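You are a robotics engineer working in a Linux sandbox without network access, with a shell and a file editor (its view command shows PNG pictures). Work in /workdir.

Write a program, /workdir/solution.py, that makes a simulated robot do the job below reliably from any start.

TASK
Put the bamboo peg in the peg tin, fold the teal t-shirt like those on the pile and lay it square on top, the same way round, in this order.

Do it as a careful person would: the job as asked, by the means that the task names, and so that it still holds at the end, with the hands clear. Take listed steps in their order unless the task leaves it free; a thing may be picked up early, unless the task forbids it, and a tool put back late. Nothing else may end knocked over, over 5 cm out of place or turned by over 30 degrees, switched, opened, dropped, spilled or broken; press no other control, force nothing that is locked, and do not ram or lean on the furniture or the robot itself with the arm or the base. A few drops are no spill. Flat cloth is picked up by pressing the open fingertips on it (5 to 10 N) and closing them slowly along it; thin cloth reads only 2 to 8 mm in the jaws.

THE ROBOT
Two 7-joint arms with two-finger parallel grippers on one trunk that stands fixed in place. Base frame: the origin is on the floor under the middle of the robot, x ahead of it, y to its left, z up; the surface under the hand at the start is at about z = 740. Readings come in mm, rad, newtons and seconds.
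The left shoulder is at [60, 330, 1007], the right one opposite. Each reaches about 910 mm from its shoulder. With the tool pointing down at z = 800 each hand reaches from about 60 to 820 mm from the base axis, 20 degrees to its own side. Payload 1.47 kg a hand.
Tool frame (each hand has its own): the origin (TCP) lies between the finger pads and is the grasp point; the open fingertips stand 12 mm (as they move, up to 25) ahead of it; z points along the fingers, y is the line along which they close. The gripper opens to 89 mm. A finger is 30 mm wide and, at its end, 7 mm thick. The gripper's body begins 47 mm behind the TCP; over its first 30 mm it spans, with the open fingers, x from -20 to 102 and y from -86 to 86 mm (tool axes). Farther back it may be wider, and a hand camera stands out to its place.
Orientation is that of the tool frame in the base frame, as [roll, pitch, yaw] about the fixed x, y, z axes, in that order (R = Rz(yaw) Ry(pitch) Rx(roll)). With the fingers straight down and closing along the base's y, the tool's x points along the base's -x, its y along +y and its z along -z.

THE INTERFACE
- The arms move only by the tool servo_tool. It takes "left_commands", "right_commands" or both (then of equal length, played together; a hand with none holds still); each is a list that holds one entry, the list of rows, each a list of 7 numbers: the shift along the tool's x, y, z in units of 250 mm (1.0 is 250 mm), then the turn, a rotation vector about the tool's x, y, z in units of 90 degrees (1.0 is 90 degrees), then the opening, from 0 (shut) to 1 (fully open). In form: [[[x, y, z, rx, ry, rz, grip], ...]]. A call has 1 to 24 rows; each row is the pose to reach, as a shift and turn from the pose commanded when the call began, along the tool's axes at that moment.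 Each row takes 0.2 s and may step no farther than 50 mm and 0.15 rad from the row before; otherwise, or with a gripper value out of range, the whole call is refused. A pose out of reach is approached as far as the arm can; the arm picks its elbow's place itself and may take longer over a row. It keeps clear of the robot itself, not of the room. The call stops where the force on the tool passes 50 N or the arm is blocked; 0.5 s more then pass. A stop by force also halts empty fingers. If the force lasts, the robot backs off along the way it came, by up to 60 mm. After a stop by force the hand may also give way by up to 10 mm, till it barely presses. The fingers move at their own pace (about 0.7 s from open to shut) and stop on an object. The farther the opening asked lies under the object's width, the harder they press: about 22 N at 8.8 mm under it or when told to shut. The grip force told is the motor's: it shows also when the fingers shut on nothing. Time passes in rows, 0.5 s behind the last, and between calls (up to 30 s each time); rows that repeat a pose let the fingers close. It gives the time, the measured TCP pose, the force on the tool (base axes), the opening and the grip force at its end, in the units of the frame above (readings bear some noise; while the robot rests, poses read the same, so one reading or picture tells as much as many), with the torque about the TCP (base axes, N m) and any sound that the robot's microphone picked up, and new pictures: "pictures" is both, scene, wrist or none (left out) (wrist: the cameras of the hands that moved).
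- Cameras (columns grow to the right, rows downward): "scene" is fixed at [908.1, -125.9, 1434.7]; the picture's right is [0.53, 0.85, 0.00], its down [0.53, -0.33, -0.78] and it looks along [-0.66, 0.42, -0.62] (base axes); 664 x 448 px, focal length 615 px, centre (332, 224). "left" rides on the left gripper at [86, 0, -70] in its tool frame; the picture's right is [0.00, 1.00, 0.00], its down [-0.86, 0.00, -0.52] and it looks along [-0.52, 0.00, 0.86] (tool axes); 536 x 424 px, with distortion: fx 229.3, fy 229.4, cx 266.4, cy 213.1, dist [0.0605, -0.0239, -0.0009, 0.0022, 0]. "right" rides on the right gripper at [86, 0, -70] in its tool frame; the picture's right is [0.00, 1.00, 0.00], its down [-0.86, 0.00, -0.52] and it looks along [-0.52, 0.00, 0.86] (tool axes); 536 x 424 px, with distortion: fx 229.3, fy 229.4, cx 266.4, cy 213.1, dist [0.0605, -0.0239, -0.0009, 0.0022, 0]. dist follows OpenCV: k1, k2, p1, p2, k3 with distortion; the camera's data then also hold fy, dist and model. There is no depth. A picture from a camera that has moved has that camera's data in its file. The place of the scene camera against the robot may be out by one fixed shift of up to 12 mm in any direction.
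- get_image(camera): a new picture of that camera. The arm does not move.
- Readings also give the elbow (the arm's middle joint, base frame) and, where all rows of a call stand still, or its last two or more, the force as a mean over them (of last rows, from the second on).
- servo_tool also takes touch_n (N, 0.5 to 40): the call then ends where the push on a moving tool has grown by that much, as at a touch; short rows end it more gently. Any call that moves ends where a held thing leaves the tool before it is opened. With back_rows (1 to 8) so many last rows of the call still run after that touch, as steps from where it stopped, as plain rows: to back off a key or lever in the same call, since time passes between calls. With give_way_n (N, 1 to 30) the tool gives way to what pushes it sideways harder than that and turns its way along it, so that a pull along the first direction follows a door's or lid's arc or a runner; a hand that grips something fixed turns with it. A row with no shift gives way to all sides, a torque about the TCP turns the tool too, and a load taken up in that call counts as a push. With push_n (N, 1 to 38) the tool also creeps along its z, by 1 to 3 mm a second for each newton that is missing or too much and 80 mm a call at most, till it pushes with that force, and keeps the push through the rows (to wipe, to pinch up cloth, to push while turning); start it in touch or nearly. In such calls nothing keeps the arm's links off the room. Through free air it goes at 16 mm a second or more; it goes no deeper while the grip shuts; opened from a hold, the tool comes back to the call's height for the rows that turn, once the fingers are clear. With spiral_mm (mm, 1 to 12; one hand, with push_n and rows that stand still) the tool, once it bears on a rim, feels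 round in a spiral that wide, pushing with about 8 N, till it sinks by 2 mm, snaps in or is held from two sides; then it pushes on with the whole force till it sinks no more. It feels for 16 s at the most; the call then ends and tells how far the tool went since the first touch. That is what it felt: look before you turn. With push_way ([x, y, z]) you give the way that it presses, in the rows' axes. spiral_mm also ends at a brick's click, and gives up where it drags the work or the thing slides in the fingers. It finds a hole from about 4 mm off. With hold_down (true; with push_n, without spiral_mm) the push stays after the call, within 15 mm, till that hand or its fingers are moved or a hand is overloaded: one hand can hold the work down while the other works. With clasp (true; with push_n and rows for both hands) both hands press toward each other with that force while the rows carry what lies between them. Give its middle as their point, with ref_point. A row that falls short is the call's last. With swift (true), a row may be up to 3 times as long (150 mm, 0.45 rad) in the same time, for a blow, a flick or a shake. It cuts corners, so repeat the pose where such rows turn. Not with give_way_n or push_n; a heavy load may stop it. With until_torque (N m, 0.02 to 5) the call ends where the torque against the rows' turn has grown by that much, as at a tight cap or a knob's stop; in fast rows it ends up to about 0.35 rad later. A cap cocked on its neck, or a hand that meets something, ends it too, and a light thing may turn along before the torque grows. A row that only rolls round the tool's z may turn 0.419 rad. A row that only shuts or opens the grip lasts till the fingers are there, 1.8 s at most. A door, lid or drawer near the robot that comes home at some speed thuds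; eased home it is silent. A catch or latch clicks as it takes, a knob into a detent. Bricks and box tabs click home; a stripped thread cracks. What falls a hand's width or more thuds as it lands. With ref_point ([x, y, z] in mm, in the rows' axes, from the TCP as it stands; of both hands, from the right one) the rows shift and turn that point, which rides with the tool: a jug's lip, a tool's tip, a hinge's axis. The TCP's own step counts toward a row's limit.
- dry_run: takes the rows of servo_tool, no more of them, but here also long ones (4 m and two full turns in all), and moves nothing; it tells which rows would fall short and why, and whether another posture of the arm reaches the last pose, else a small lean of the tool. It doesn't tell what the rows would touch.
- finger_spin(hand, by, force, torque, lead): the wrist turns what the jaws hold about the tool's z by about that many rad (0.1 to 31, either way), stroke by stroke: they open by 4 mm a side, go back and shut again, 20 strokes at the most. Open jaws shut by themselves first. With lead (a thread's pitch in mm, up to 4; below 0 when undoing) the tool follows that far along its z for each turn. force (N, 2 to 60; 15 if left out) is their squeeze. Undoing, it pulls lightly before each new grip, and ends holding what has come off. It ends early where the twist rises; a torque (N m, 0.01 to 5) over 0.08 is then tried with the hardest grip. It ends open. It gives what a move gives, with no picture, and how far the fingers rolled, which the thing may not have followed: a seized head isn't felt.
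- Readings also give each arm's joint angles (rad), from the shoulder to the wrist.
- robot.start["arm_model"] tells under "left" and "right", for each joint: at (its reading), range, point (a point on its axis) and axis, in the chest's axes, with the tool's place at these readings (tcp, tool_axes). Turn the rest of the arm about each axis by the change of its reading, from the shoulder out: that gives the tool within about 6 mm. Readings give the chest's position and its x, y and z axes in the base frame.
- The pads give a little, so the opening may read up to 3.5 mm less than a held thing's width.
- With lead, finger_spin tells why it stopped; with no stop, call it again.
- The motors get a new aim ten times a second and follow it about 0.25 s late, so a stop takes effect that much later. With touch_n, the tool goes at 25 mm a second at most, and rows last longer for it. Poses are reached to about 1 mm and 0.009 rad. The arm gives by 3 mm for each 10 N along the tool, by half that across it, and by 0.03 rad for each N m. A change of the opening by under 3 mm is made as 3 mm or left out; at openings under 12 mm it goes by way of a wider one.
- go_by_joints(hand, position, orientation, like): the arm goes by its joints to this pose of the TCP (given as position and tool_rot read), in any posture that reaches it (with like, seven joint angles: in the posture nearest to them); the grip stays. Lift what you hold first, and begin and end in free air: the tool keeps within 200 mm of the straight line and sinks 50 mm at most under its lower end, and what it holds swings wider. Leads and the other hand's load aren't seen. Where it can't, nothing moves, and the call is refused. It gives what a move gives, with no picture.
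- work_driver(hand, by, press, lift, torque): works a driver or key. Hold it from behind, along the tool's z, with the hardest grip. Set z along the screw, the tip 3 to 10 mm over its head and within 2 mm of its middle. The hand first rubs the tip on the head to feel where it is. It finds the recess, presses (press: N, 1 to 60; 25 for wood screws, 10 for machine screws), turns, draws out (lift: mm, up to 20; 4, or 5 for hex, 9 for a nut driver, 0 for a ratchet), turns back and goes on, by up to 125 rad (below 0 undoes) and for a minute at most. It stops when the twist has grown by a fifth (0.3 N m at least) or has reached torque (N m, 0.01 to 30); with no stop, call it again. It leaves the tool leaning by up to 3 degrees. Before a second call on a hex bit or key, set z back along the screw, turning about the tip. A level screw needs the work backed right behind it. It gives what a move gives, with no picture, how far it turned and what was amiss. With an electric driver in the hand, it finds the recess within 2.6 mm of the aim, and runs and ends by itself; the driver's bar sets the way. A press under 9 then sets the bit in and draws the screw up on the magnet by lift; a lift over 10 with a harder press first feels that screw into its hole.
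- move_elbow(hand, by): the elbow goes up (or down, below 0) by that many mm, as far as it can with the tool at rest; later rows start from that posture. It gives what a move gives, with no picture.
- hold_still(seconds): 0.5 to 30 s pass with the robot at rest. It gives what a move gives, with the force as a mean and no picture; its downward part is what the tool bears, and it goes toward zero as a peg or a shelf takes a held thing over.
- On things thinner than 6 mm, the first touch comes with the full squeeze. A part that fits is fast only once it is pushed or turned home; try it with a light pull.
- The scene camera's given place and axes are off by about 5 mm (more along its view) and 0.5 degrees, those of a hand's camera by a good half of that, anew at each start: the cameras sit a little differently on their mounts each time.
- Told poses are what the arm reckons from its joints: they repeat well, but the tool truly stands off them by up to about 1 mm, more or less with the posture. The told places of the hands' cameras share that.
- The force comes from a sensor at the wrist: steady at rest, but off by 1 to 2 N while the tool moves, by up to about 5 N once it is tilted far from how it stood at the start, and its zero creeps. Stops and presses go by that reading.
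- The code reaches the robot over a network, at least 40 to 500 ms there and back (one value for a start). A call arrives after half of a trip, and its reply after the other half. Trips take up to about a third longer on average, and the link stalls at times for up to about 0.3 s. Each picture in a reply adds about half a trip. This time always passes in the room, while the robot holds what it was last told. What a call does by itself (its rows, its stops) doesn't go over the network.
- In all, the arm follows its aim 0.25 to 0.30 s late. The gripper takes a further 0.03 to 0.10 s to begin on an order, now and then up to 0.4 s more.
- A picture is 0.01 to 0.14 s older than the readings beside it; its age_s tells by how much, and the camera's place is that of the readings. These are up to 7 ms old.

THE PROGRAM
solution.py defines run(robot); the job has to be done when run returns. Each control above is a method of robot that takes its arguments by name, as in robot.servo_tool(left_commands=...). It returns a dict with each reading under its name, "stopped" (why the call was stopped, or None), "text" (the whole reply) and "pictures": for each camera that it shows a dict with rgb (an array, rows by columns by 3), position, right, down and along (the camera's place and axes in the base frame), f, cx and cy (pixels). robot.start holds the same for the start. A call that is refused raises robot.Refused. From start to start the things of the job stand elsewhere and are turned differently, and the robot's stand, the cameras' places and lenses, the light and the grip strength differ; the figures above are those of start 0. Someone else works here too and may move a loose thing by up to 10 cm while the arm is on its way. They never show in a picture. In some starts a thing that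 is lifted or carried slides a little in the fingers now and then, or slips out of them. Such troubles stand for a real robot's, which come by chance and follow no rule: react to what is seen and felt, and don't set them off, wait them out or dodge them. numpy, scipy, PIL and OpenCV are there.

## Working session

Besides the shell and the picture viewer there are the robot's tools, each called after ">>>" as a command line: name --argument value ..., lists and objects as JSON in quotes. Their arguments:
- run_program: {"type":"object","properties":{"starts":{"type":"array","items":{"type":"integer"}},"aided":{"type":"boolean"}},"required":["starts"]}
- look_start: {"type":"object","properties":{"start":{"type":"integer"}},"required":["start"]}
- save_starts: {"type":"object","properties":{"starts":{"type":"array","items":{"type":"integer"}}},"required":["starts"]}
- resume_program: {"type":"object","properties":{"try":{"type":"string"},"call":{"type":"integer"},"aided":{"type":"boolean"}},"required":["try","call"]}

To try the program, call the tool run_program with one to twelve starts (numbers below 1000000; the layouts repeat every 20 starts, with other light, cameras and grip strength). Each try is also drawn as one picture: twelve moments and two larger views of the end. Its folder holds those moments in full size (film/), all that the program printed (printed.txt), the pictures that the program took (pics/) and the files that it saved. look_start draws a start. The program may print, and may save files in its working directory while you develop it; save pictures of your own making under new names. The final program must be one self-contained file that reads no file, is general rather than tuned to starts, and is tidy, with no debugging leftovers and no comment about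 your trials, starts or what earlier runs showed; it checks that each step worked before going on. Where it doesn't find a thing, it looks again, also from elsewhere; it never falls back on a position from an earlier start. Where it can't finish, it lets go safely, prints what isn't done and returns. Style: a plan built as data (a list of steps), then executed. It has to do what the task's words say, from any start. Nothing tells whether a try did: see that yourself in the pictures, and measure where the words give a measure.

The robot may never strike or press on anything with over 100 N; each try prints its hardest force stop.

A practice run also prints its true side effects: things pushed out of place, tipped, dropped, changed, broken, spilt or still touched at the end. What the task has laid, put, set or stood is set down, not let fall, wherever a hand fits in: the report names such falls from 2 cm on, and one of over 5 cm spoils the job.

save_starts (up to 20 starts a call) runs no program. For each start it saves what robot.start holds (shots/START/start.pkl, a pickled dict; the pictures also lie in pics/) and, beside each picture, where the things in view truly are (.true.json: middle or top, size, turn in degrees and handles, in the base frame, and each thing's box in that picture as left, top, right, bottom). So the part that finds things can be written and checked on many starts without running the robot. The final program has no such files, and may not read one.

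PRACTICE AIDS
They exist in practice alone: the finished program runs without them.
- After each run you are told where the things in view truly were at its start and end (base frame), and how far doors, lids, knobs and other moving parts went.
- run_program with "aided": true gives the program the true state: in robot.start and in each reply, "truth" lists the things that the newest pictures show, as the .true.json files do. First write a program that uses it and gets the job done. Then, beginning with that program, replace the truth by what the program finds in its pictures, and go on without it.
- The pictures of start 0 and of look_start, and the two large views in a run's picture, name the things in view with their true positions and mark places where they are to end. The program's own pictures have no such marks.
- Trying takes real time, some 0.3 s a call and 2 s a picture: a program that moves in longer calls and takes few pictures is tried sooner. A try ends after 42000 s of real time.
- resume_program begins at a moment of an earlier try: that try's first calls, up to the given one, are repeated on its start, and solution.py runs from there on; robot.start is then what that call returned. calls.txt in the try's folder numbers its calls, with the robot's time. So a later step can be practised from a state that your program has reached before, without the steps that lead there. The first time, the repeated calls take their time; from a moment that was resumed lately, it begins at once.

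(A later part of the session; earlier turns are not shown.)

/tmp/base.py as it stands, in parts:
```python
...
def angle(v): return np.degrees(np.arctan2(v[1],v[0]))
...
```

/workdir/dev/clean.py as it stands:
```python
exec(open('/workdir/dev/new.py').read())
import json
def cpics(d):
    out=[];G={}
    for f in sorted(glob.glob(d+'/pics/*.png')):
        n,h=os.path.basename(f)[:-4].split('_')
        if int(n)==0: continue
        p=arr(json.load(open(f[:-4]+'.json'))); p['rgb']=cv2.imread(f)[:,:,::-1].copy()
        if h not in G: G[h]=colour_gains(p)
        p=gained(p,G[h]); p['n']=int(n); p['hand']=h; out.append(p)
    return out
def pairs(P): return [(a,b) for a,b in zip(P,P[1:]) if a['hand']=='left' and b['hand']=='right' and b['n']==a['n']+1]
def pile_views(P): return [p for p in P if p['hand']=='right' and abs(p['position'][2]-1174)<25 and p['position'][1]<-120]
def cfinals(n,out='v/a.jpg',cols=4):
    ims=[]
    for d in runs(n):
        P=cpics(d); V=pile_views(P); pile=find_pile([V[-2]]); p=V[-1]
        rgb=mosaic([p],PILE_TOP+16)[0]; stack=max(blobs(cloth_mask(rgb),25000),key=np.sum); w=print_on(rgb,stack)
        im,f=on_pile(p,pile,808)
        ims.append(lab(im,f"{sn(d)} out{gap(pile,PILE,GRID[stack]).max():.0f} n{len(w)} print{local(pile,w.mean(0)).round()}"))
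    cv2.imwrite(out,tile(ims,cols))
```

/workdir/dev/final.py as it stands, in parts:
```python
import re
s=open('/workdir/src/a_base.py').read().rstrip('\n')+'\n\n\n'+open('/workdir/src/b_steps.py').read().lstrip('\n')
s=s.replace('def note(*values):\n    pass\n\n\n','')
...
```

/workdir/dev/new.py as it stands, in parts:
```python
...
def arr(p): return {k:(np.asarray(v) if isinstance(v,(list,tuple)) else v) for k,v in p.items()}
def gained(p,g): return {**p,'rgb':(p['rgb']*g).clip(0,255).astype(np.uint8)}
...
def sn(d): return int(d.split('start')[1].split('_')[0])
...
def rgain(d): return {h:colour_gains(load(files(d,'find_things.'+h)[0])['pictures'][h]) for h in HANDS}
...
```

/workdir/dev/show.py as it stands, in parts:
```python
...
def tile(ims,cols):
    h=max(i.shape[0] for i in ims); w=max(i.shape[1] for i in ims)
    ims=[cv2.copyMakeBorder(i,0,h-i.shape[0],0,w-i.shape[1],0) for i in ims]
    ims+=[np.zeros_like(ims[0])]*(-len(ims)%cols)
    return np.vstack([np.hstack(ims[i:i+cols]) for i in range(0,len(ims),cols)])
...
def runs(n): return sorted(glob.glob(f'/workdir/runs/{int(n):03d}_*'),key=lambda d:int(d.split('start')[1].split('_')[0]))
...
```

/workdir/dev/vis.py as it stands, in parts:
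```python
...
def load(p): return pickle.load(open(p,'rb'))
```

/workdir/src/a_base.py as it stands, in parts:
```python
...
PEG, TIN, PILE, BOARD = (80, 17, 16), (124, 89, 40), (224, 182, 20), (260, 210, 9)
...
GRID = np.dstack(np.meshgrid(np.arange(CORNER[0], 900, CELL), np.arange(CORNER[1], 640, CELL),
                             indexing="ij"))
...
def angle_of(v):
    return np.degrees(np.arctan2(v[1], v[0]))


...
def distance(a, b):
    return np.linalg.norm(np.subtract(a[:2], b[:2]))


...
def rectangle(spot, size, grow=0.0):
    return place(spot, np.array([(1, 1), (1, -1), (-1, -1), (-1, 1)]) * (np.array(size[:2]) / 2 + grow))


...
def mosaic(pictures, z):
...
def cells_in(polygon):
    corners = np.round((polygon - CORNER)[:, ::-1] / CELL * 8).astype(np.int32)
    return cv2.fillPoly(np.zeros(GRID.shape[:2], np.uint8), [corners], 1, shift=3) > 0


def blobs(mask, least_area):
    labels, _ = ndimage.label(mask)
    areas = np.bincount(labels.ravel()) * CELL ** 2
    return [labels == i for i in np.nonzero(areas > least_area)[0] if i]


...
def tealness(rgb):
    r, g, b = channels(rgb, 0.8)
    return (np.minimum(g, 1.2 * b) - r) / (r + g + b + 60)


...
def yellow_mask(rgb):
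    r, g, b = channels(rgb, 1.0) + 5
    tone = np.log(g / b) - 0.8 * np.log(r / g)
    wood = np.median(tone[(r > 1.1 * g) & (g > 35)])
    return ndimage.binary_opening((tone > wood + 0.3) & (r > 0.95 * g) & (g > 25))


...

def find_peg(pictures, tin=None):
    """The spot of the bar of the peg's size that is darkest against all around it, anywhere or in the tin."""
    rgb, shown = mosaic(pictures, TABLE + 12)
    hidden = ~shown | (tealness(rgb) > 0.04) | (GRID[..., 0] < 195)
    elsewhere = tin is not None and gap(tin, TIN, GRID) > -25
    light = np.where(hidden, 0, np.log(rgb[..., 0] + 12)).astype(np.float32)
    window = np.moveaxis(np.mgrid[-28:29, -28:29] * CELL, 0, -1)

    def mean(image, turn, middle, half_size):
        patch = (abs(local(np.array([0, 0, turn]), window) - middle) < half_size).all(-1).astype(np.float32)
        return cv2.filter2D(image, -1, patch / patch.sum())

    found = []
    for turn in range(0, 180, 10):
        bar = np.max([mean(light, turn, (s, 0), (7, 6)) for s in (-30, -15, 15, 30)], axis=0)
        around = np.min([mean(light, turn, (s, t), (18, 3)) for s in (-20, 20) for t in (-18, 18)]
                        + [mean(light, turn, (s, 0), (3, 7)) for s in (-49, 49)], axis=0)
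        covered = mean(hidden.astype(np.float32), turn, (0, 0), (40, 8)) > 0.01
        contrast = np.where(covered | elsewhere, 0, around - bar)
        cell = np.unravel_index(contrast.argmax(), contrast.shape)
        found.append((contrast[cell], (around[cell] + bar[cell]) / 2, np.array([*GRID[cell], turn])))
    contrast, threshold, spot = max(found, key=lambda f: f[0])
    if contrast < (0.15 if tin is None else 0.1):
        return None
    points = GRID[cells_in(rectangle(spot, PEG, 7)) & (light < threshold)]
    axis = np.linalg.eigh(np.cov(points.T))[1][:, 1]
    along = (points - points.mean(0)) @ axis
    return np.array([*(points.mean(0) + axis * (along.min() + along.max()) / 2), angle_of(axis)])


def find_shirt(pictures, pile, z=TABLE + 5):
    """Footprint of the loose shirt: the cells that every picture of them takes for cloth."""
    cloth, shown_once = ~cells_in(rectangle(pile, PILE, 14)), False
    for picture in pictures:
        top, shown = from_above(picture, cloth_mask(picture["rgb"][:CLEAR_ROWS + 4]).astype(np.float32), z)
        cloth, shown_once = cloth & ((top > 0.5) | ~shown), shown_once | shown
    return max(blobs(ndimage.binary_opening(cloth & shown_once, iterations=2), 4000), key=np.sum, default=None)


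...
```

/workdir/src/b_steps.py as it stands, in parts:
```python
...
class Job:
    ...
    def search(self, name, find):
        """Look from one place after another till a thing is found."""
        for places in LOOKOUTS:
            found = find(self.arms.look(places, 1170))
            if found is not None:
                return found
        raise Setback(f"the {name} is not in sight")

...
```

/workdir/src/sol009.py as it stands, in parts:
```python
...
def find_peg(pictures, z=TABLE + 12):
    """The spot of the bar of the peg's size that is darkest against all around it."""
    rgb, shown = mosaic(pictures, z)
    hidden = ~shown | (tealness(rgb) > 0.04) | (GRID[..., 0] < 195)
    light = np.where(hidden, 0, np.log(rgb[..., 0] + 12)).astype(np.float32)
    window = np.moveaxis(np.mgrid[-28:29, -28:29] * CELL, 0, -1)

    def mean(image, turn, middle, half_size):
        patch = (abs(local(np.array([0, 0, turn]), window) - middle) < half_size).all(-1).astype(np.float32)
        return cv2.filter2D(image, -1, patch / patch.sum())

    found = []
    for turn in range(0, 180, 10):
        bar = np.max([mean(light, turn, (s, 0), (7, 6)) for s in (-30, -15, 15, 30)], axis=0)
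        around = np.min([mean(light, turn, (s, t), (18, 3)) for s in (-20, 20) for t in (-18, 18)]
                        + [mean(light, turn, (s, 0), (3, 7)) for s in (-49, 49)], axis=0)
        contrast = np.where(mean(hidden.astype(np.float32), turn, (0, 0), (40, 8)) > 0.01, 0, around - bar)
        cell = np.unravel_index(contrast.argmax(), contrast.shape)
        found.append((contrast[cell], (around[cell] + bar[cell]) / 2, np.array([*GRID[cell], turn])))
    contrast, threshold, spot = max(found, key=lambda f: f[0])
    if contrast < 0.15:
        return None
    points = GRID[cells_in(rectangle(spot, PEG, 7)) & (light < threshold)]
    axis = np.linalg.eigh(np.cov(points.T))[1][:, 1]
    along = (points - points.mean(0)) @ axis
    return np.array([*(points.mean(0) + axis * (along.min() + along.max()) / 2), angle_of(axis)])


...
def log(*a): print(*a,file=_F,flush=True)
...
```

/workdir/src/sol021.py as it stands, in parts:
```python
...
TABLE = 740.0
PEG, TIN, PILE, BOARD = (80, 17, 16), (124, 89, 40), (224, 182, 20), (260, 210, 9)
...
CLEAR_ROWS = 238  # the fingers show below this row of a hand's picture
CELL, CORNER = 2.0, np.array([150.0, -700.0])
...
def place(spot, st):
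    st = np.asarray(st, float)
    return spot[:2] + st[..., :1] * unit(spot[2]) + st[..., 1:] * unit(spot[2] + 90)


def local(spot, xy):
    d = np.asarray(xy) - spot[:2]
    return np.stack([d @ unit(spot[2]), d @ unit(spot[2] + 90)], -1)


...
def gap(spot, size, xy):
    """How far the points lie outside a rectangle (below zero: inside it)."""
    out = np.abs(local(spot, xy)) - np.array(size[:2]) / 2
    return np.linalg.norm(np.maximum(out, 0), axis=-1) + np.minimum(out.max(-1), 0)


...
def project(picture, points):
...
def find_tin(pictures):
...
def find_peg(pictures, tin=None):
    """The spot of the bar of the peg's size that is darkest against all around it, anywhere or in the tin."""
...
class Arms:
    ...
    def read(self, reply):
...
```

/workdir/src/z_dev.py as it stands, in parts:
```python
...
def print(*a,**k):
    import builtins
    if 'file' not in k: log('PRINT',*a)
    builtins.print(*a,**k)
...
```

View /workdir/runs/021_start904/pics/028_left.png

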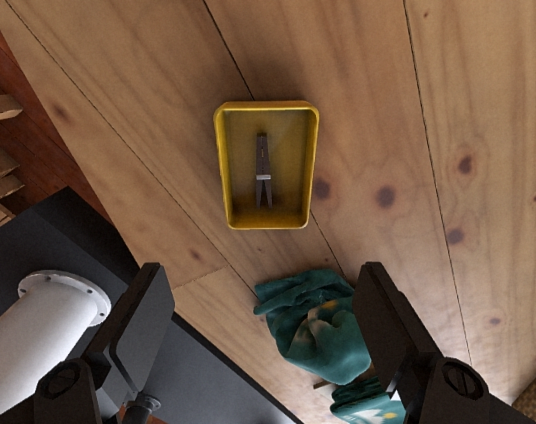

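```bash
cd /workdir && ls runs | cut -d_ -f1 | uniq -c | tr '\n' ';'; echo; ls runs/018_* -d | head -3; ls $(ls -d runs/018_* | head -1) | head -30 | tr '\n' ' '; echo; for n in 010 011 012 013 014 015 016 017 018; do echo $n $(ls runs/${n}_*/ 2>/dev/null | grep -i peg | sed 's/obs_[0-9]*_//' | sort | uniq -c | tr '\n' ' '); done; cat dev/show.py | head -50
```

```text
      1 002;      4 003;     10 004;     12 005;     10 006;     12 007;     12 008;     12 009;      1 010;      1 011;      1 012;      1 013;      4 014;     12 015;     12 016;     12 017;     12 018;     12 019;     12 020;     12 021;
runs/018_start700
runs/018_start702
runs/018_start703
calls.txt film film.png log.txt obs_000_find_things.left.pkl obs_001_find_things.right.pkl obs_002_find_things.left.pkl obs_003_find_things.right.pkl obs_004_put_peg_in_tin.left.pkl obs_005_put_peg_in_tin.right.pkl obs_006_put_peg_in_tin.left.pkl obs_007_put_peg_in_tin.left.pkl obs_008_put_peg_in_tin.left.pkl obs_009_put_peg_in_tin.right.pkl obs_010_put_peg_in_tin.left.pkl obs_011_put_peg_in_tin.right.pkl obs_012_put_peg_in_tin.left.pkl obs_013_put_peg_in_tin.left.pkl obs_014_put_peg_in_tin.left.pkl obs_015_make_ready.left.pkl obs_016_make_ready.right.pkl obs_017_lift_by_loose_end.left.pkl obs_018_lift_by_loose_end.right.pkl obs_019_lift_by_loose_end.right.pkl obs_020_catch_hanging_corner.left.pkl obs_021_catch_hanging_corner.left.pkl obs_022_catch_hanging_corner.left.pkl obs_023_spread_along_diagonal.carry.pkl obs_024_spread_along_diagonal.carry.pkl obs_025_find_shoulders.left.pkl 
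010
011
012
013
014
015 48 put_peg_in_tin.left.pkl 12 put_peg_in_tin.right.pkl
016 51 put_peg_in_tin.left.pkl 13 put_peg_in_tin.right.pkl
017 49 put_peg_in_tin.left.pkl 13 put_peg_in_tin.right.pkl
018 52 put_peg_in_tin.left.pkl 14 put_peg_in_tin.right.pkl
import sys,glob,os; sys.path.insert(0,'/workdir/dev')
from vis import *
def tile(ims,cols):
    h=max(i.shape[0] for i in ims); w=max(i.shape[1] for i in ims)
    ims=[cv2.copyMakeBorder(i,0,h-i.shape[0],0,w-i.shape[1],0) for i in ims]
    ims+=[np.zeros_like(ims[0])]*(-len(ims)%cols)
    return np.vstack([np.hstack(ims[i:i+cols]) for i in range(0,len(ims),cols)])
def lab(im,t): 
    im=np.ascontiguousarray(im); cv2.putText(im,t,(4,im.shape[0]-6),0,0.5,(0,0,0),3); cv2.putText(im,t,(4,im.shape[0]-6),0,0.5,(0,255,255),1); return im
def runs(n): return sorted(glob.glob(f'/workdir/runs/{int(n):03d}_*'),key=lambda d:int(d.split('start')[1].split('_')[0]))
def obs(d,tag): return [load(f) for f in sorted(glob.glob(f'{d}/obs_*_{tag}.pkl'))]
def bgr(p,s=1): 
    im=p['rgb'][:,:,::-1].copy(); return im if s==1 else cv2.resize(im,None,fx=s,fy=s,interpolation=cv2.INTER_AREA if s<1 else cv2.INTER_CUBIC)
def shirt(o):
    for t in o.get('truth') or []:
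        if t['name']=='teal t-shirt' and 'own_corners' in t: return t
def stage(n,tags,cam='right',xr=(180,720),half=270,res=2.0,cols=6,out='v/a.jpg',only=None,z=745):
    ims=[]
    for tag in tags:
      for d in runs(n):
        s=int(d.split('start')[1].split('_')[0])
        if only and s not in only: continue
        o=obs(d,tag)
        if not o: ims.append(lab(np.zeros((50,50,3),'u1'),str(s))); continue
        o=o[-1]; t=shirt(o); c=t['centre'][1] if t else 50; yr=(int(c-half),int(c+half))
        im=ortho(o['pictures'][cam],z=z,xr=xr,yr=yr,res=res)
        if t:
            for k,p in enumerate(t['own_corners']+[t['neck']]): cv2.putText(im,'HHSSN'[k],(int((yr[1]-p[1])/res)-4,int((xr[1]-p[0])/res)+4),0,0.35,(0,0,255),1)
        ims.append(lab(im,f'{s} {tag}'))
    cv2.imwrite(out,tile(ims,cols))
def seq(d,items,s=0.6,cols=5,out='v/a.jpg'):
    ims=[]
    for f in sorted(glob.glob(f'{d}/obs_*.pkl')):
        tag=os.path.basename(f)[8:-4]
        for t,c in items:
            if t==tag:
                o=load(f)
                for cam in c.split():
                    if cam in o['pictures']:
                        im=bgr(o['pictures'][cam]); im=cv2.resize(im,(int(536*s),int(424*s)),interpolation=cv2.INTER_AREA)
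                        ims.append(lab(im,f"{d.split('start')[1]} {os.path.basename(f)[5:7]} {tag} {cam}"))
    if out: cv2.imwrite(out,tile(ims,cols))
    return ims
def looks(n,tags,only=None,xr=(170,760),half=300,res=2.0,cols=6,out='v/a.jpg',z=746,per_run=False):
    ims=[]; R=[d for d in runs(n) if not only or int(d.split('start')[1].split('_')[0]) in only]
    for d,tag in ([(d,t) for d in R for t in tags] if per_run else [(d,t) for t in tags for d in R]):
        s=d.split('start')[1]; o=obs(d,tag)
        if not o: ims.append(lab(np.zeros((50,90,3),'u1'),s)); continue
        o=o[-1]; t=shirt(o); c=np.mean([o[h+'_position'][1] for h in ('left','right') if h in o['pictures']]); yr=(int(c-half),int(c+half))
        A,B=[ortho(o['pictures'].get(k) or o['pictures'].get('left') or o['pictures']['right'],z=z,xr=xr,yr=yr,res=res) for k in('left','right')]; A=(A*min(1.6,120/A[:,:,1].mean())).clip(0,255).astype('u1'); B=(B*min(1.6,120/B[:,:,1].mean())).clip(0,255).astype('u1')
```

View /workdir/v/a.jpg

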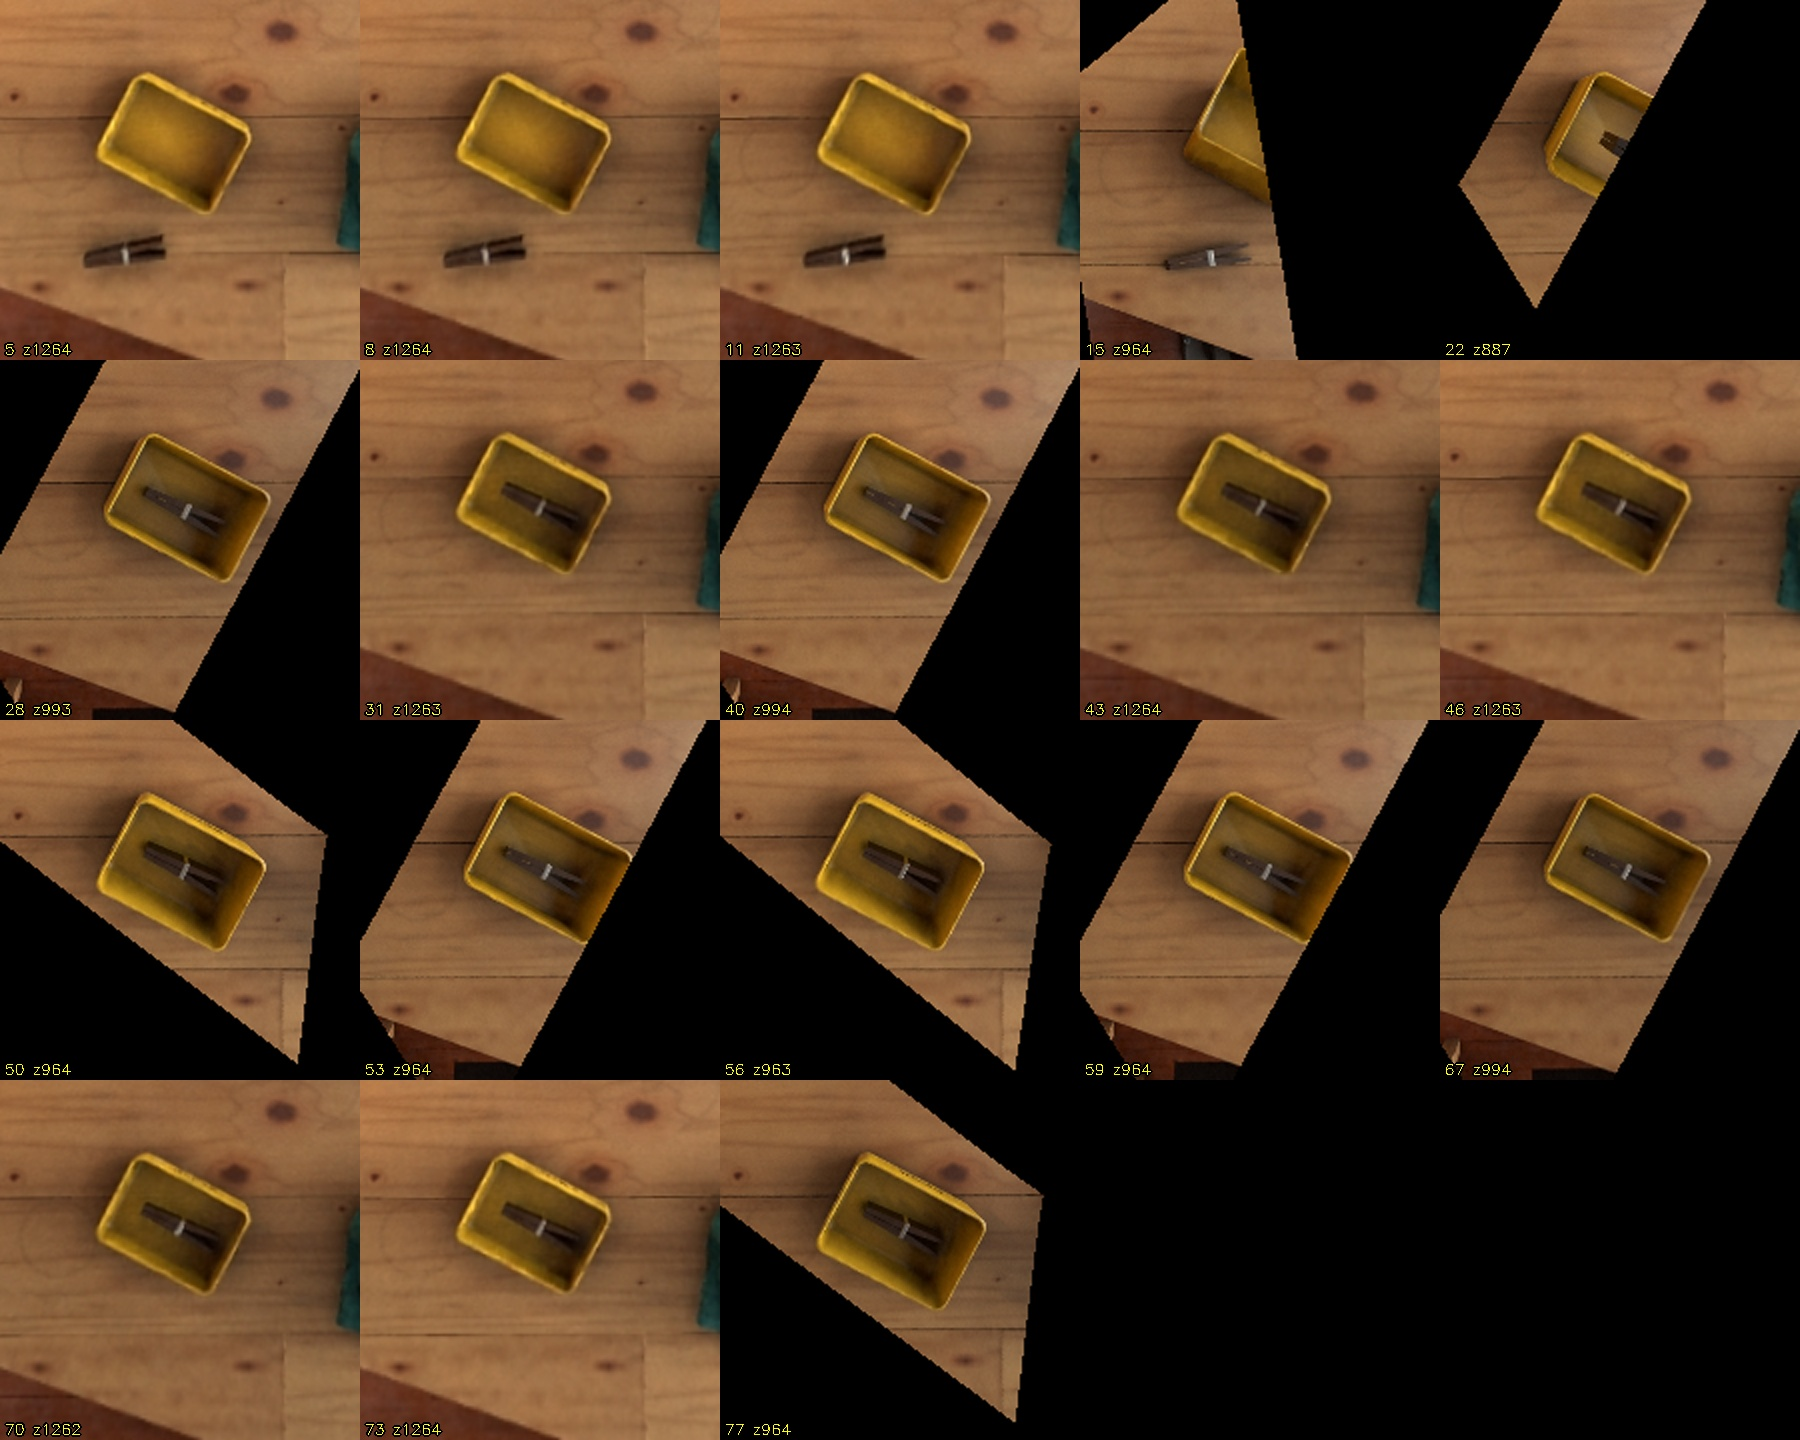

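```bash
cd /workdir && cat > dev/pegset.py <<'E'
exec(open('dev/clean.py').read())
import pickle,re
S=[]  # dict(run, p, tin, peg, inside)
def tr(o,name):
    return next((t for t in o.get('truth') or [] if t['name']==name and 'yaw' in t),None)
for n in (15,16,17,18,20):
    for d in runs(n):
        try: G=rgain(d)
        except Exception as e: continue
        tin=peg=None
        for f in sorted(glob.glob(d+'/obs_*.left.pkl')):
            if not re.search('find_things|put_peg|make_ready',f): continue
            o=load(f)
            if 'left' not in o['pictures']: continue
            t,g=tr(o,'peg tin'),tr(o,'bamboo peg')
            if t: tin=np.array([*t['centre'][:2],t['yaw']])
            if g: peg=np.array(g['centre'])
            if tin is None or peg is None or peg[2]>765: continue
            S.append(dict(run=os.path.basename(d),n=os.path.basename(f)[4:7],p=gained(arr(o['pictures']['left']),G['left']),tin=tin,peg=peg,inside=gap(tin,TIN,peg[:2])<0))
print(len(S))
for n in (19,21):
    for d in runs(n):
        P=[p for p in cpics(d) if p['hand']=='left']
        tin=find_tin([P[0]]); peg=find_peg([P[0]]); inside=False
        for i,p in enumerate(P):
            z=p['position'][2]
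            if z<900 and p['along'][2]<-0.7 and i<8: inside=True; continue
            if p['along'][2]>-0.7: continue
            if sn(d)==904 and p['n']>190: continue
            if z<1100 and abs(z-993)>4 and inside and sn(d)!=904: continue
            if i>12 and z>1100 and sn(d)!=904: continue
            S.append(dict(run=os.path.basename(d),n=p['n'],p=p,tin=tin,peg=np.r_[tin[:2] if inside else peg[:2],748],inside=inside))
print(len(S),sum(s['inside'] for s in S))
pickle.dump(S,open('/tmp/pegset.pkl','wb'))
E
time python3 dev/pegset.py; ls shots | wc -l; ls shots/$(ls shots | head -1)
```

```text
20
pics
start.pklTraceback (most recent call last):
  File "/workdir/dev/pegset.py", line 16, in <module>
    if t: tin=np.array([*t['centre'][:2],t['yaw']])
                         ~^^^^^^^^^^
KeyError: 'centre'

real	0m0.535s
user	0m0.600s
sys	0m0.122s
```

```bash
cd /workdir && python3 -c "
exec(open('dev/clean.py').read())
o=load('runs/018_start700/obs_000_find_things.left.pkl')
for t in o['truth']: print({k:v for k,v in t.items() if k not in('box','corners')})
"
```

```text
{'name': 'bamboo peg', 'centre': [325.0, 359.0, 748.0], 'size': [80.0, 18.0, 16.0], 'yaw': 177.0, 'tilt': 0, 'foot_top_z': [740.0, 756.0]}
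{'name': 'peg tin', 'top': [519.0, 447.0, 744.0], 'size': [114.0, 80.0], 'yaw': -115.0}
{'name': 'teal t-shirt', 'centre': [403.0, 114.0, 772.0], 'top_z': 851.0, 'own_corners': [[324.0, 110.0, 741.0], [396.0, 118.0, 741.0], [452.0, 16.0, 741.0], [348.0, 191.0, 741.0]], 'lies_open': 0.21, 'neck': [487.0, 92.0, 745.0]}
{'name': 'folded teal t-shirt', 'centre': [388.0, -375.0, 780.0], 'size': [189.0, 229.0, 21.0], 'yaw': -113.0, 'tilt': 0, 'foot_top_z': [770.0, 791.0]}
```

```bash
cd /workdir && sed -i "s/tin=np.array(\[\*t\['centre'\]\[:2\],t\['yaw'\]\])/tin=np.array([*t.get('centre',t.get('top'))[:2],t['yaw']])/" dev/pegset.py && time python3 dev/pegset.py && cat > dev/pegfeat.py <<'E'
exec(open('dev/clean.py').read())
import pickle
S=pickle.load(open('/tmp/pegset.pkl','rb'))
s_,t_=np.meshgrid(np.arange(-80,80,2.),np.arange(-64,64,2.),indexing='ij'); ST=np.dstack([s_,t_])
out=[]
for s in S:
    p=s['p']; u,v=project(p,np.dstack([place(s['tin'],ST),np.full(s_.shape,TABLE+12)]))
    core=(abs(s_)<55)&(abs(t_)<38)
    if not ((u>1)&(u<534)&(v>1)&(v<CLEAR_ROWS))[core].all(): continue
    out.append(dict(run=s['run'],n=s['n'],inside=s['inside'],z=p['position'][2],im=cv2.remap(p['rgb'],u.astype('f4'),v.astype('f4'),cv2.INTER_LINEAR)))
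pickle.dump(out,open('/tmp/tins.pkl','wb'))
print(len(out),sum(o['inside'] for o in out),sum(o['inside'] and o['z']<1100 for o in out),sum(not o['inside'] and o['z']<1100 for o in out))
seen=set(); ims=[]
for o in out:
    k=(o['run'],o['inside'],o['z']<1100)
    if k in seen or not (o['inside'] and o['z']<1100): continue
    seen.add(k); ims.append(lab(cv2.resize(o['im'][:,:,::-1],None,fx=2,fy=2),o['run'][-3:]))
cv2.imwrite('v/a.jpg',tile(ims,12))
E
python3 dev/pegfeat.py
```

```text
393
647 297
588 297 125 15
real	1m17.925s
user	1m14.295s
sys	0m3.119s
```

View /workdir/v/a.jpg

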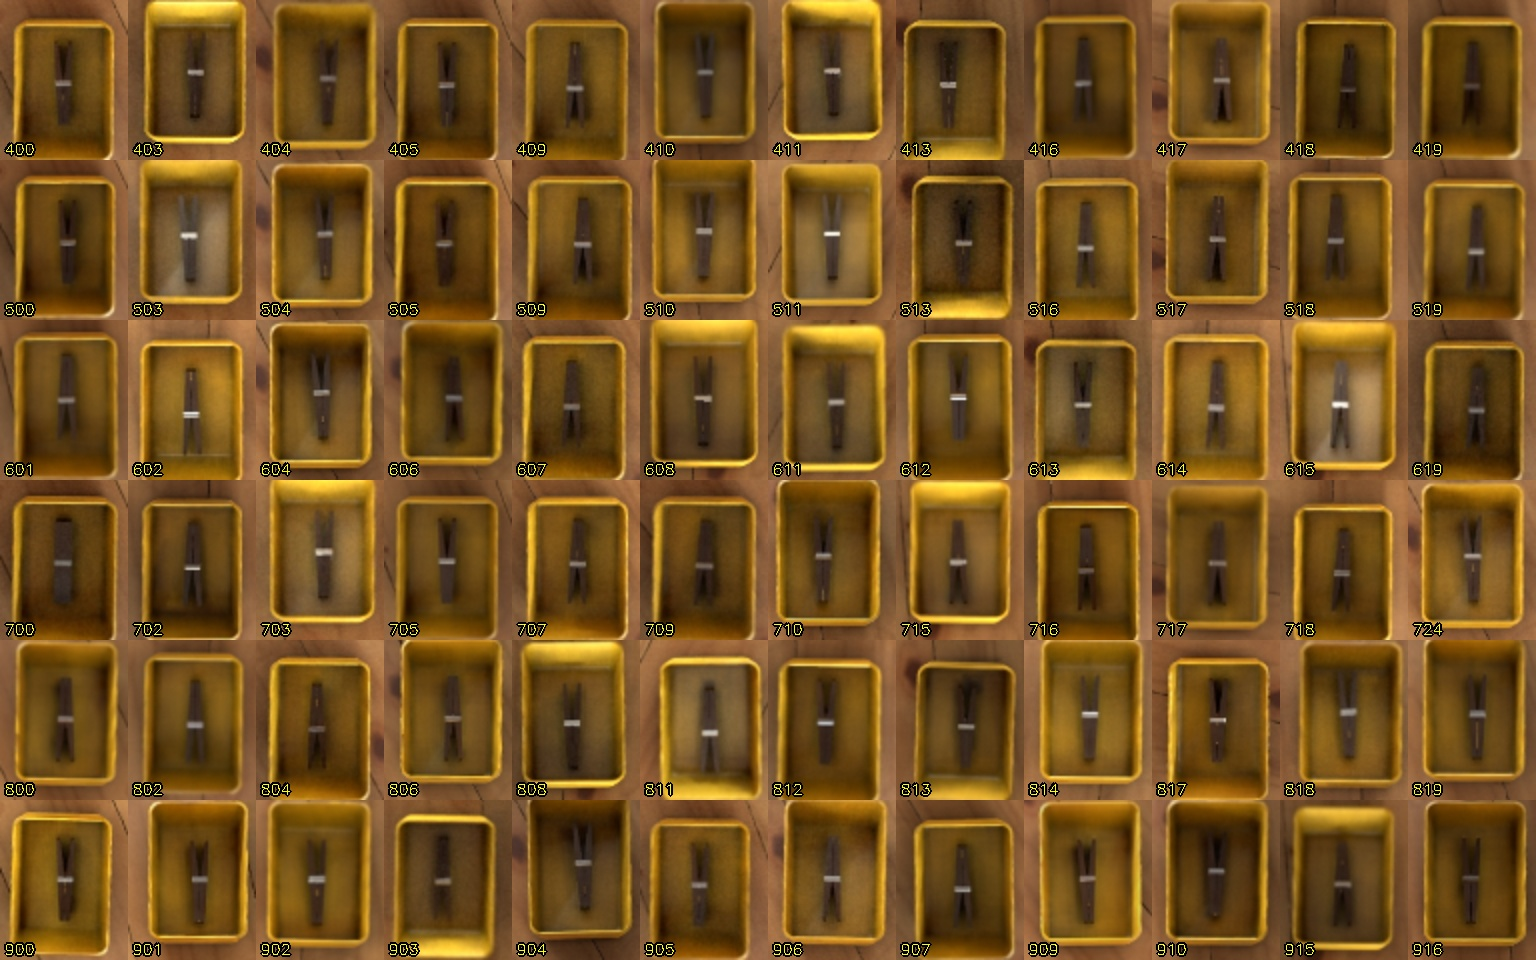

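```bash
cd /workdir && cat > dev/pegcue.py <<'E'
exec(open('dev/clean.py').read())
import pickle
T=pickle.load(open('/tmp/tins.pkl','rb'))
s_,t_=np.meshgrid(np.arange(-80,80,2.),np.arange(-64,64,2.),indexing='ij'); ST=np.dstack([s_,t_])
window = np.moveaxis(np.mgrid[-28:29, -28:29] * CELL, 0, -1)
K={}
def mean(image, turn, middle, half_size):
    k=(turn,middle,half_size)
    if k not in K:
        patch = (abs(local(np.array([0, 0, turn]), window) - middle) < half_size).all(-1).astype(np.float32); K[k]=patch/patch.sum()
    return cv2.filter2D(image, -1, K[k])
inner=gap(np.zeros(3),TIN,ST)<-25
def old(light):
    best=-9
    for turn in range(0,180,10):
        bar = np.max([mean(light, turn, (s, 0), (7, 6)) for s in (-30, -15, 15, 30)], axis=0)
        around = np.min([mean(light, turn, (s, t), (18, 3)) for s in (-20, 20) for t in (-18, 18)]+ [mean(light, turn, (s, 0), (3, 7)) for s in (-49, 49)], axis=0)
        best=max(best,(around-bar)[inner].max())
    return best
def ridge(light):
    best=-9
    for turn in range(0,180,10):
        c=np.min([mean(light,turn,(s,t),(15,3))-mean(light,turn,(s,0),(15,5)) for s in (-18,18) for t in (-18,18)],axis=0)
        best=max(best,c[inner].max())
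    return best
F={'r':lambda r,g,b:np.log(r+12),'r-b':lambda r,g,b:np.log(np.maximum(r-b,0)+12),'g-b':lambda r,g,b:np.log(np.maximum(g-b,0)+12),'r+g-2b':lambda r,g,b:np.log(np.maximum((r+g)/2-b,0)+12),'r-.8b':lambda r,g,b:np.log(np.maximum(r-.8*b,0)+12)}
lab_=np.array([t['inside'] for t in T]); close=np.array([t['z']<1100 for t in T])
for fn,f in F.items():
    for m in (old,ridge):
        if m is old and fn not in('r','r-b','r+g-2b'): continue
        v=np.array([m(f(*np.moveaxis(t['im'].astype('f4'),-1,0)).astype('f4')) for t in T])
        print(fn,m.__name__,'close in',np.sort(v[lab_&close])[:4].round(2).tolist(),'far in',np.sort(v[lab_&~close])[:4].round(2).tolist(),'empty close',np.sort(v[~lab_&close])[-3:].round(2).tolist(),'empty far',np.sort(v[~lab_&~close])[-3:].round(2).tolist(),flush=True)
E
time python3 dev/pegcue.py 2>&1 | sed -E 's/([0-9]\.[0-9]{2})[0-9]+/\1/g'
```

```text
Still running in the background as job /tmp/bash_jobs.1000/bb3b574d3589 (pid 14435).
```

```bash
J=/tmp/bash_jobs.1000/bb3b574d3589; cat $J/stdout $J/stderr; cat $J/rc; ps aux | grep pegcue | head -3
```

```text
r old close in [-0.07, -0.03, -0.02, -0.01] far in [0.07, 0.07, 0.10, 0.10] empty close [0.00, 0.01, 0.09] empty far [0.07, 0.07, 0.07]
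r ridge close in [0.33, 0.34, 0.34, 0.36] far in [0.28, 0.30, 0.30, 0.34] empty close [0.15, 0.18, 0.20] empty far [0.15, 0.15, 0.17]
r-b old close in [0.31, 0.31, 0.33, 0.34] far in [0.27, 0.28, 0.28, 0.28] empty close [0.02, 0.02, 0.05] empty far [0.11, 0.12, 0.15]
r-b ridge close in [0.50, 0.56, 0.56, 0.57] far in [0.40, 0.46, 0.47, 0.49] empty close [0.14, 0.15, 0.17] empty far [0.21, 0.21, 0.21]
g-b ridge close in [0.58, 0.61, 0.66, 0.66] far in [0.52, 0.56, 0.60, 0.60] empty close [0.15, 0.18, 0.18] empty far [0.25, 0.25, 0.25]
r+g-2b old close in [0.34, 0.34, 0.34, 0.36] far in [0.31, 0.31, 0.31, 0.31] empty close [0.01, 0.03, 0.05] empty far [0.14, 0.14, 0.17]
r+g-2b ridge close in [0.54, 0.56, 0.61, 0.61] far in [0.44, 0.5, 0.52, 0.54] empty close [0.15, 0.17, 0.18] empty far [0.23, 0.23, 0.23]
r-.8b ridge close in [0.46, 0.50, 0.52, 0.54] far in [0.38, 0.46, 0.46, 0.46] empty close [0.15, 0.15, 0.18] empty far [0.20, 0.20, 0.20]

real	10m21.961s
user	10m14.915s
sys	0m0.151s
0
agent    14576  0.0  0.0   4320  2696 ?        S    02:57   0:00 grep pegcue
```

```bash
cd /workdir && cp src/a_base.py src/a_base_021.bak && cp src/b_steps.py src/b_steps_021.bak && grep -n "def find_peg" -A32 src/a_base.py | head -5 && grep -n "def peg_is_in_tin" -A20 src/b_steps.py && python3 - <<'E'
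s=open('src/a_base.py').read()
a=s.index('def find_peg('); b=s.index('def find_shirt(')
new='''def patch_mean(image, turn, middle, half_size):
    """For each cell, the mean of a top view over a patch that is laid out from there at this angle."""
    window = np.moveaxis(np.mgrid[-28:29, -28:29] * CELL, 0, -1)
    patch = (abs(local(np.array([0, 0, turn]), window) - middle) < half_size).all(-1).astype(np.float32)
    return cv2.filter2D(image, -1, patch / patch.sum())


def find_peg(pictures):
    """The spot of the bar of the peg's size that is darkest against the bare table all around it."""
    rgb, shown = mosaic(pictures, TABLE + 12)
    hidden = ~shown | (tealness(rgb) > 0.04) | (GRID[..., 0] < 195)
    for tin in blobs(yellow_mask(rgb), 2000):
        hidden |= cells_in(cv2.convexHull(GRID[tin].astype(np.float32))[:, 0])
    light, found = np.where(hidden, 0, np.log(rgb[..., 0] + 12)).astype(np.float32), []
    for turn in range(0, 180, 10):
        bar = np.max([patch_mean(light, turn, (s, 0), (7, 6)) for s in (-30, -15, 15, 30)], axis=0)
        around = np.min([patch_mean(light, turn, (s, t), (18, 3)) for s in (-20, 20) for t in (-18, 18)]
                        + [patch_mean(light, turn, (s, 0), (3, 7)) for s in (-49, 49)], axis=0)
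        covered = patch_mean(hidden.astype(np.float32), turn, (0, 0), (40, 8)) > 0.01
        contrast = np.where(covered, 0, around - bar)
        cell = np.unravel_index(contrast.argmax(), contrast.shape)
        found.append((contrast[cell], (around[cell] + bar[cell]) / 2, np.array([*GRID[cell], turn])))
    contrast, threshold, spot = max(found, key=lambda f: f[0])
    if contrast < 0.15:
        return None
    points = GRID[cells_in(rectangle(spot, PEG, 7)) & (light < threshold)]
    axis = np.linalg.eigh(np.cov(points.T))[1][:, 1]
    along = (points - points.mean(0)) @ axis
    return np.array([*(points.mean(0) + axis * (along.min() + along.max()) / 2), angle_of(axis)])


def peg_shows_in(tin, pictures):
    """Whether a bar of the peg's size in the tin is much less yellow than the floor on both its sides."""
    rgb = mosaic(pictures, TABLE + 12)[0]
    yellow, floor = np.log(np.maximum(rgb[..., 1] - rgb[..., 2], 0) + 12), gap(tin, TIN, GRID) < -22
    contrasts = (np.min([patch_mean(yellow, turn, (s, t), (15, 3)) - patch_mean(yellow, turn, (s, 0), (15, 5))
                         for s in (-18, 18) for t in (-18, 18)], axis=0)[floor].max() for turn in range(0, 180, 10))
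    return max(contrasts) > 0.39


'''
open('src/a_base.py','w').write(s[:a]+new+s[b:])
E
cat > dev/pegeval.py <<'E'
import os; os.environ['OMP_NUM_THREADS']='1'
exec(open('dev/clean.py').read())
import pickle,inspect
cv2.setNumThreads(1)
src=open('src/a_base.py').read(); a=src.index('def find_peg('); b=src.index('def find_shirt(')
exec(src[a:b].replace('    if contrast < 0.15:','    return contrast,spot\n    if contrast < 0.15:').replace('return max(contrasts) > 0.39','return max(contrasts)'))
S=pickle.load(open('/tmp/pegset.pkl','rb')); seen=set(); L=[]
for s in S:
    k=(s['run'],bool(s['inside']),s['p']['position'][2]<1100)
    if k in seen and '904' not in s['run']: continue
    seen.add(k); L.append(s)
part=int(sys.argv[1]); out=[]
for s in L[part::2]:
    c,spot=find_peg([s['p']])
    out.append((s['run'],s['n'],bool(s['inside']),bool(s['p']['position'][2]<1100),float(c),float(distance(spot,s['peg'])),spot,float(peg_shows_in(s['tin'],[s['p']]))))
    pickle.dump(out,open(f'/tmp/pe{part}.pkl','wb'))
E
(timeout 520 python3 dev/pegeval.py 0 & timeout 520 python3 dev/pegeval.py 1; wait)
```

```text
288:def find_peg(pictures, tin=None):
289-    """The spot of the bar of the peg's size that is darkest against all around it, anywhere or in the tin."""
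290-    rgb, shown = mosaic(pictures, TABLE + 12)
291-    hidden = ~shown | (tealness(rgb) > 0.04) | (GRID[..., 0] < 195)
292-    elsewhere = tin is not None and gap(tin, TIN, GRID) > -25
131:def peg_is_in_tin(job):
132-    arms = job.arms
133-    q = pose(job.tin, TABLE + 160, easy_yaw("left", job.tin, job.tin[2]), opening=1.0)
134-    arms.move({"left": [changed(arms.pose["left"], z=q[2]), q]})
135-    if find_peg([arms.picture("left")], job.tin) is not None:
136-        return True
137-    peg = job.search("peg", find_peg)
138-    return gap(job.tin, TIN, peg[:2]) < 0
139-
140-
141-def put_peg_in_tin(job):
142-    if not (job.peg_taken and peg_is_in_tin(job)):
143-        take_peg(job)
144-        lower_peg_into_tin(job)
145-        if not peg_is_in_tin(job):
146-            raise Setback("the peg does not show in the tin")
147-    job.handle = None
148-    job.arms.hover(LOOKOUTS[0], 1170)
149-
150-
151-def make_ready(job):
```

```bash
cd /workdir && cat > dev/pegrep.py <<'E'
import pickle,numpy as np
R=pickle.load(open('/tmp/pe0.pkl','rb'))+pickle.load(open('/tmp/pe1.pkl','rb')); print(len(R))
for inside in (False,True):
    for close in (False,True):
        L=[r for r in R if r[2]==inside and r[3]==close]
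        print('inside',inside,'close',close,len(L),'tin cue range %.2f %.2f'%(min(r[7] for r in L),max(r[7] for r in L)))
        for r in sorted(L,key=lambda r:-r[4] if inside else r[4])[:6]: print('    ',r[0],r[1],'c%.2f d%.0f'%(r[4],r[5]),r[6])
        if not inside: print('    worst distance',sorted(round(r[5]) for r in L)[-4:])
E
python3 dev/pegrep.py
```

```text
227
inside False close False 75 tin cue range 0.05 0.28
     015_start419 000 c0.27 d8 [348. 392. 160.]
     019_start819 5 c0.30 d1 [344. 390. 160.]
     015_start410 000 c0.32 d5 [338. 444. 130.]
     018_start700 000 c0.32 d5 [326. 364.   0.]
     016_start500 000 c0.36 d9 [332. 364.   0.]
     018_start718 000 c0.36 d1 [334. 358.  10.]
    worst distance [11, 12, 13, 13]
inside False close True 62 tin cue range 0.00 0.24
     017_start602 006 c0.30 d6 [332. 422. 120.]
     016_start513 006 c0.31 d8 [320. 290. 100.]
     015_start416 006 c0.34 d6 [350. 464.  90.]
     017_start614 006 c0.35 d6 [338. 368. 120.]
     018_start716 006 c0.36 d3 [352. 456.  90.]
     019_start813 15 c0.37 d4 [320. 294. 100.]
    worst distance [9, 9, 10, 10]
inside True close False 28 tin cue range 0.56 0.96
     019_start806 34 c0.16 d282 [560. 590.  10.]
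     019_start813 32 c0.15 d288 [554. 530.  10.]
     018_start715 009 c0.15 d260 [552. 534.  10.]
     018_start703 009 c0.14 d235 [564. 542.  10.]
     019_start818 34 c0.14 d232 [580. 584. 170.]
     019_start817 34 c0.13 d283 [558. 638.  10.]
inside True close True 62 tin cue range 0.61 1.16
     015_start411 008 c0.18 d262 [690. 636.  10.]
     018_start709 008 c0.18 d262 [264. 566.   0.]
     015_start409 008 c0.17 d257 [266. 564.   0.]
     016_start509 008 c0.16 d264 [264. 564.   0.]
     018_start718 008 c0.13 d247 [224. 358. 100.]
     018_start710 008 c0.12 d234 [216. 386.  90.]
```

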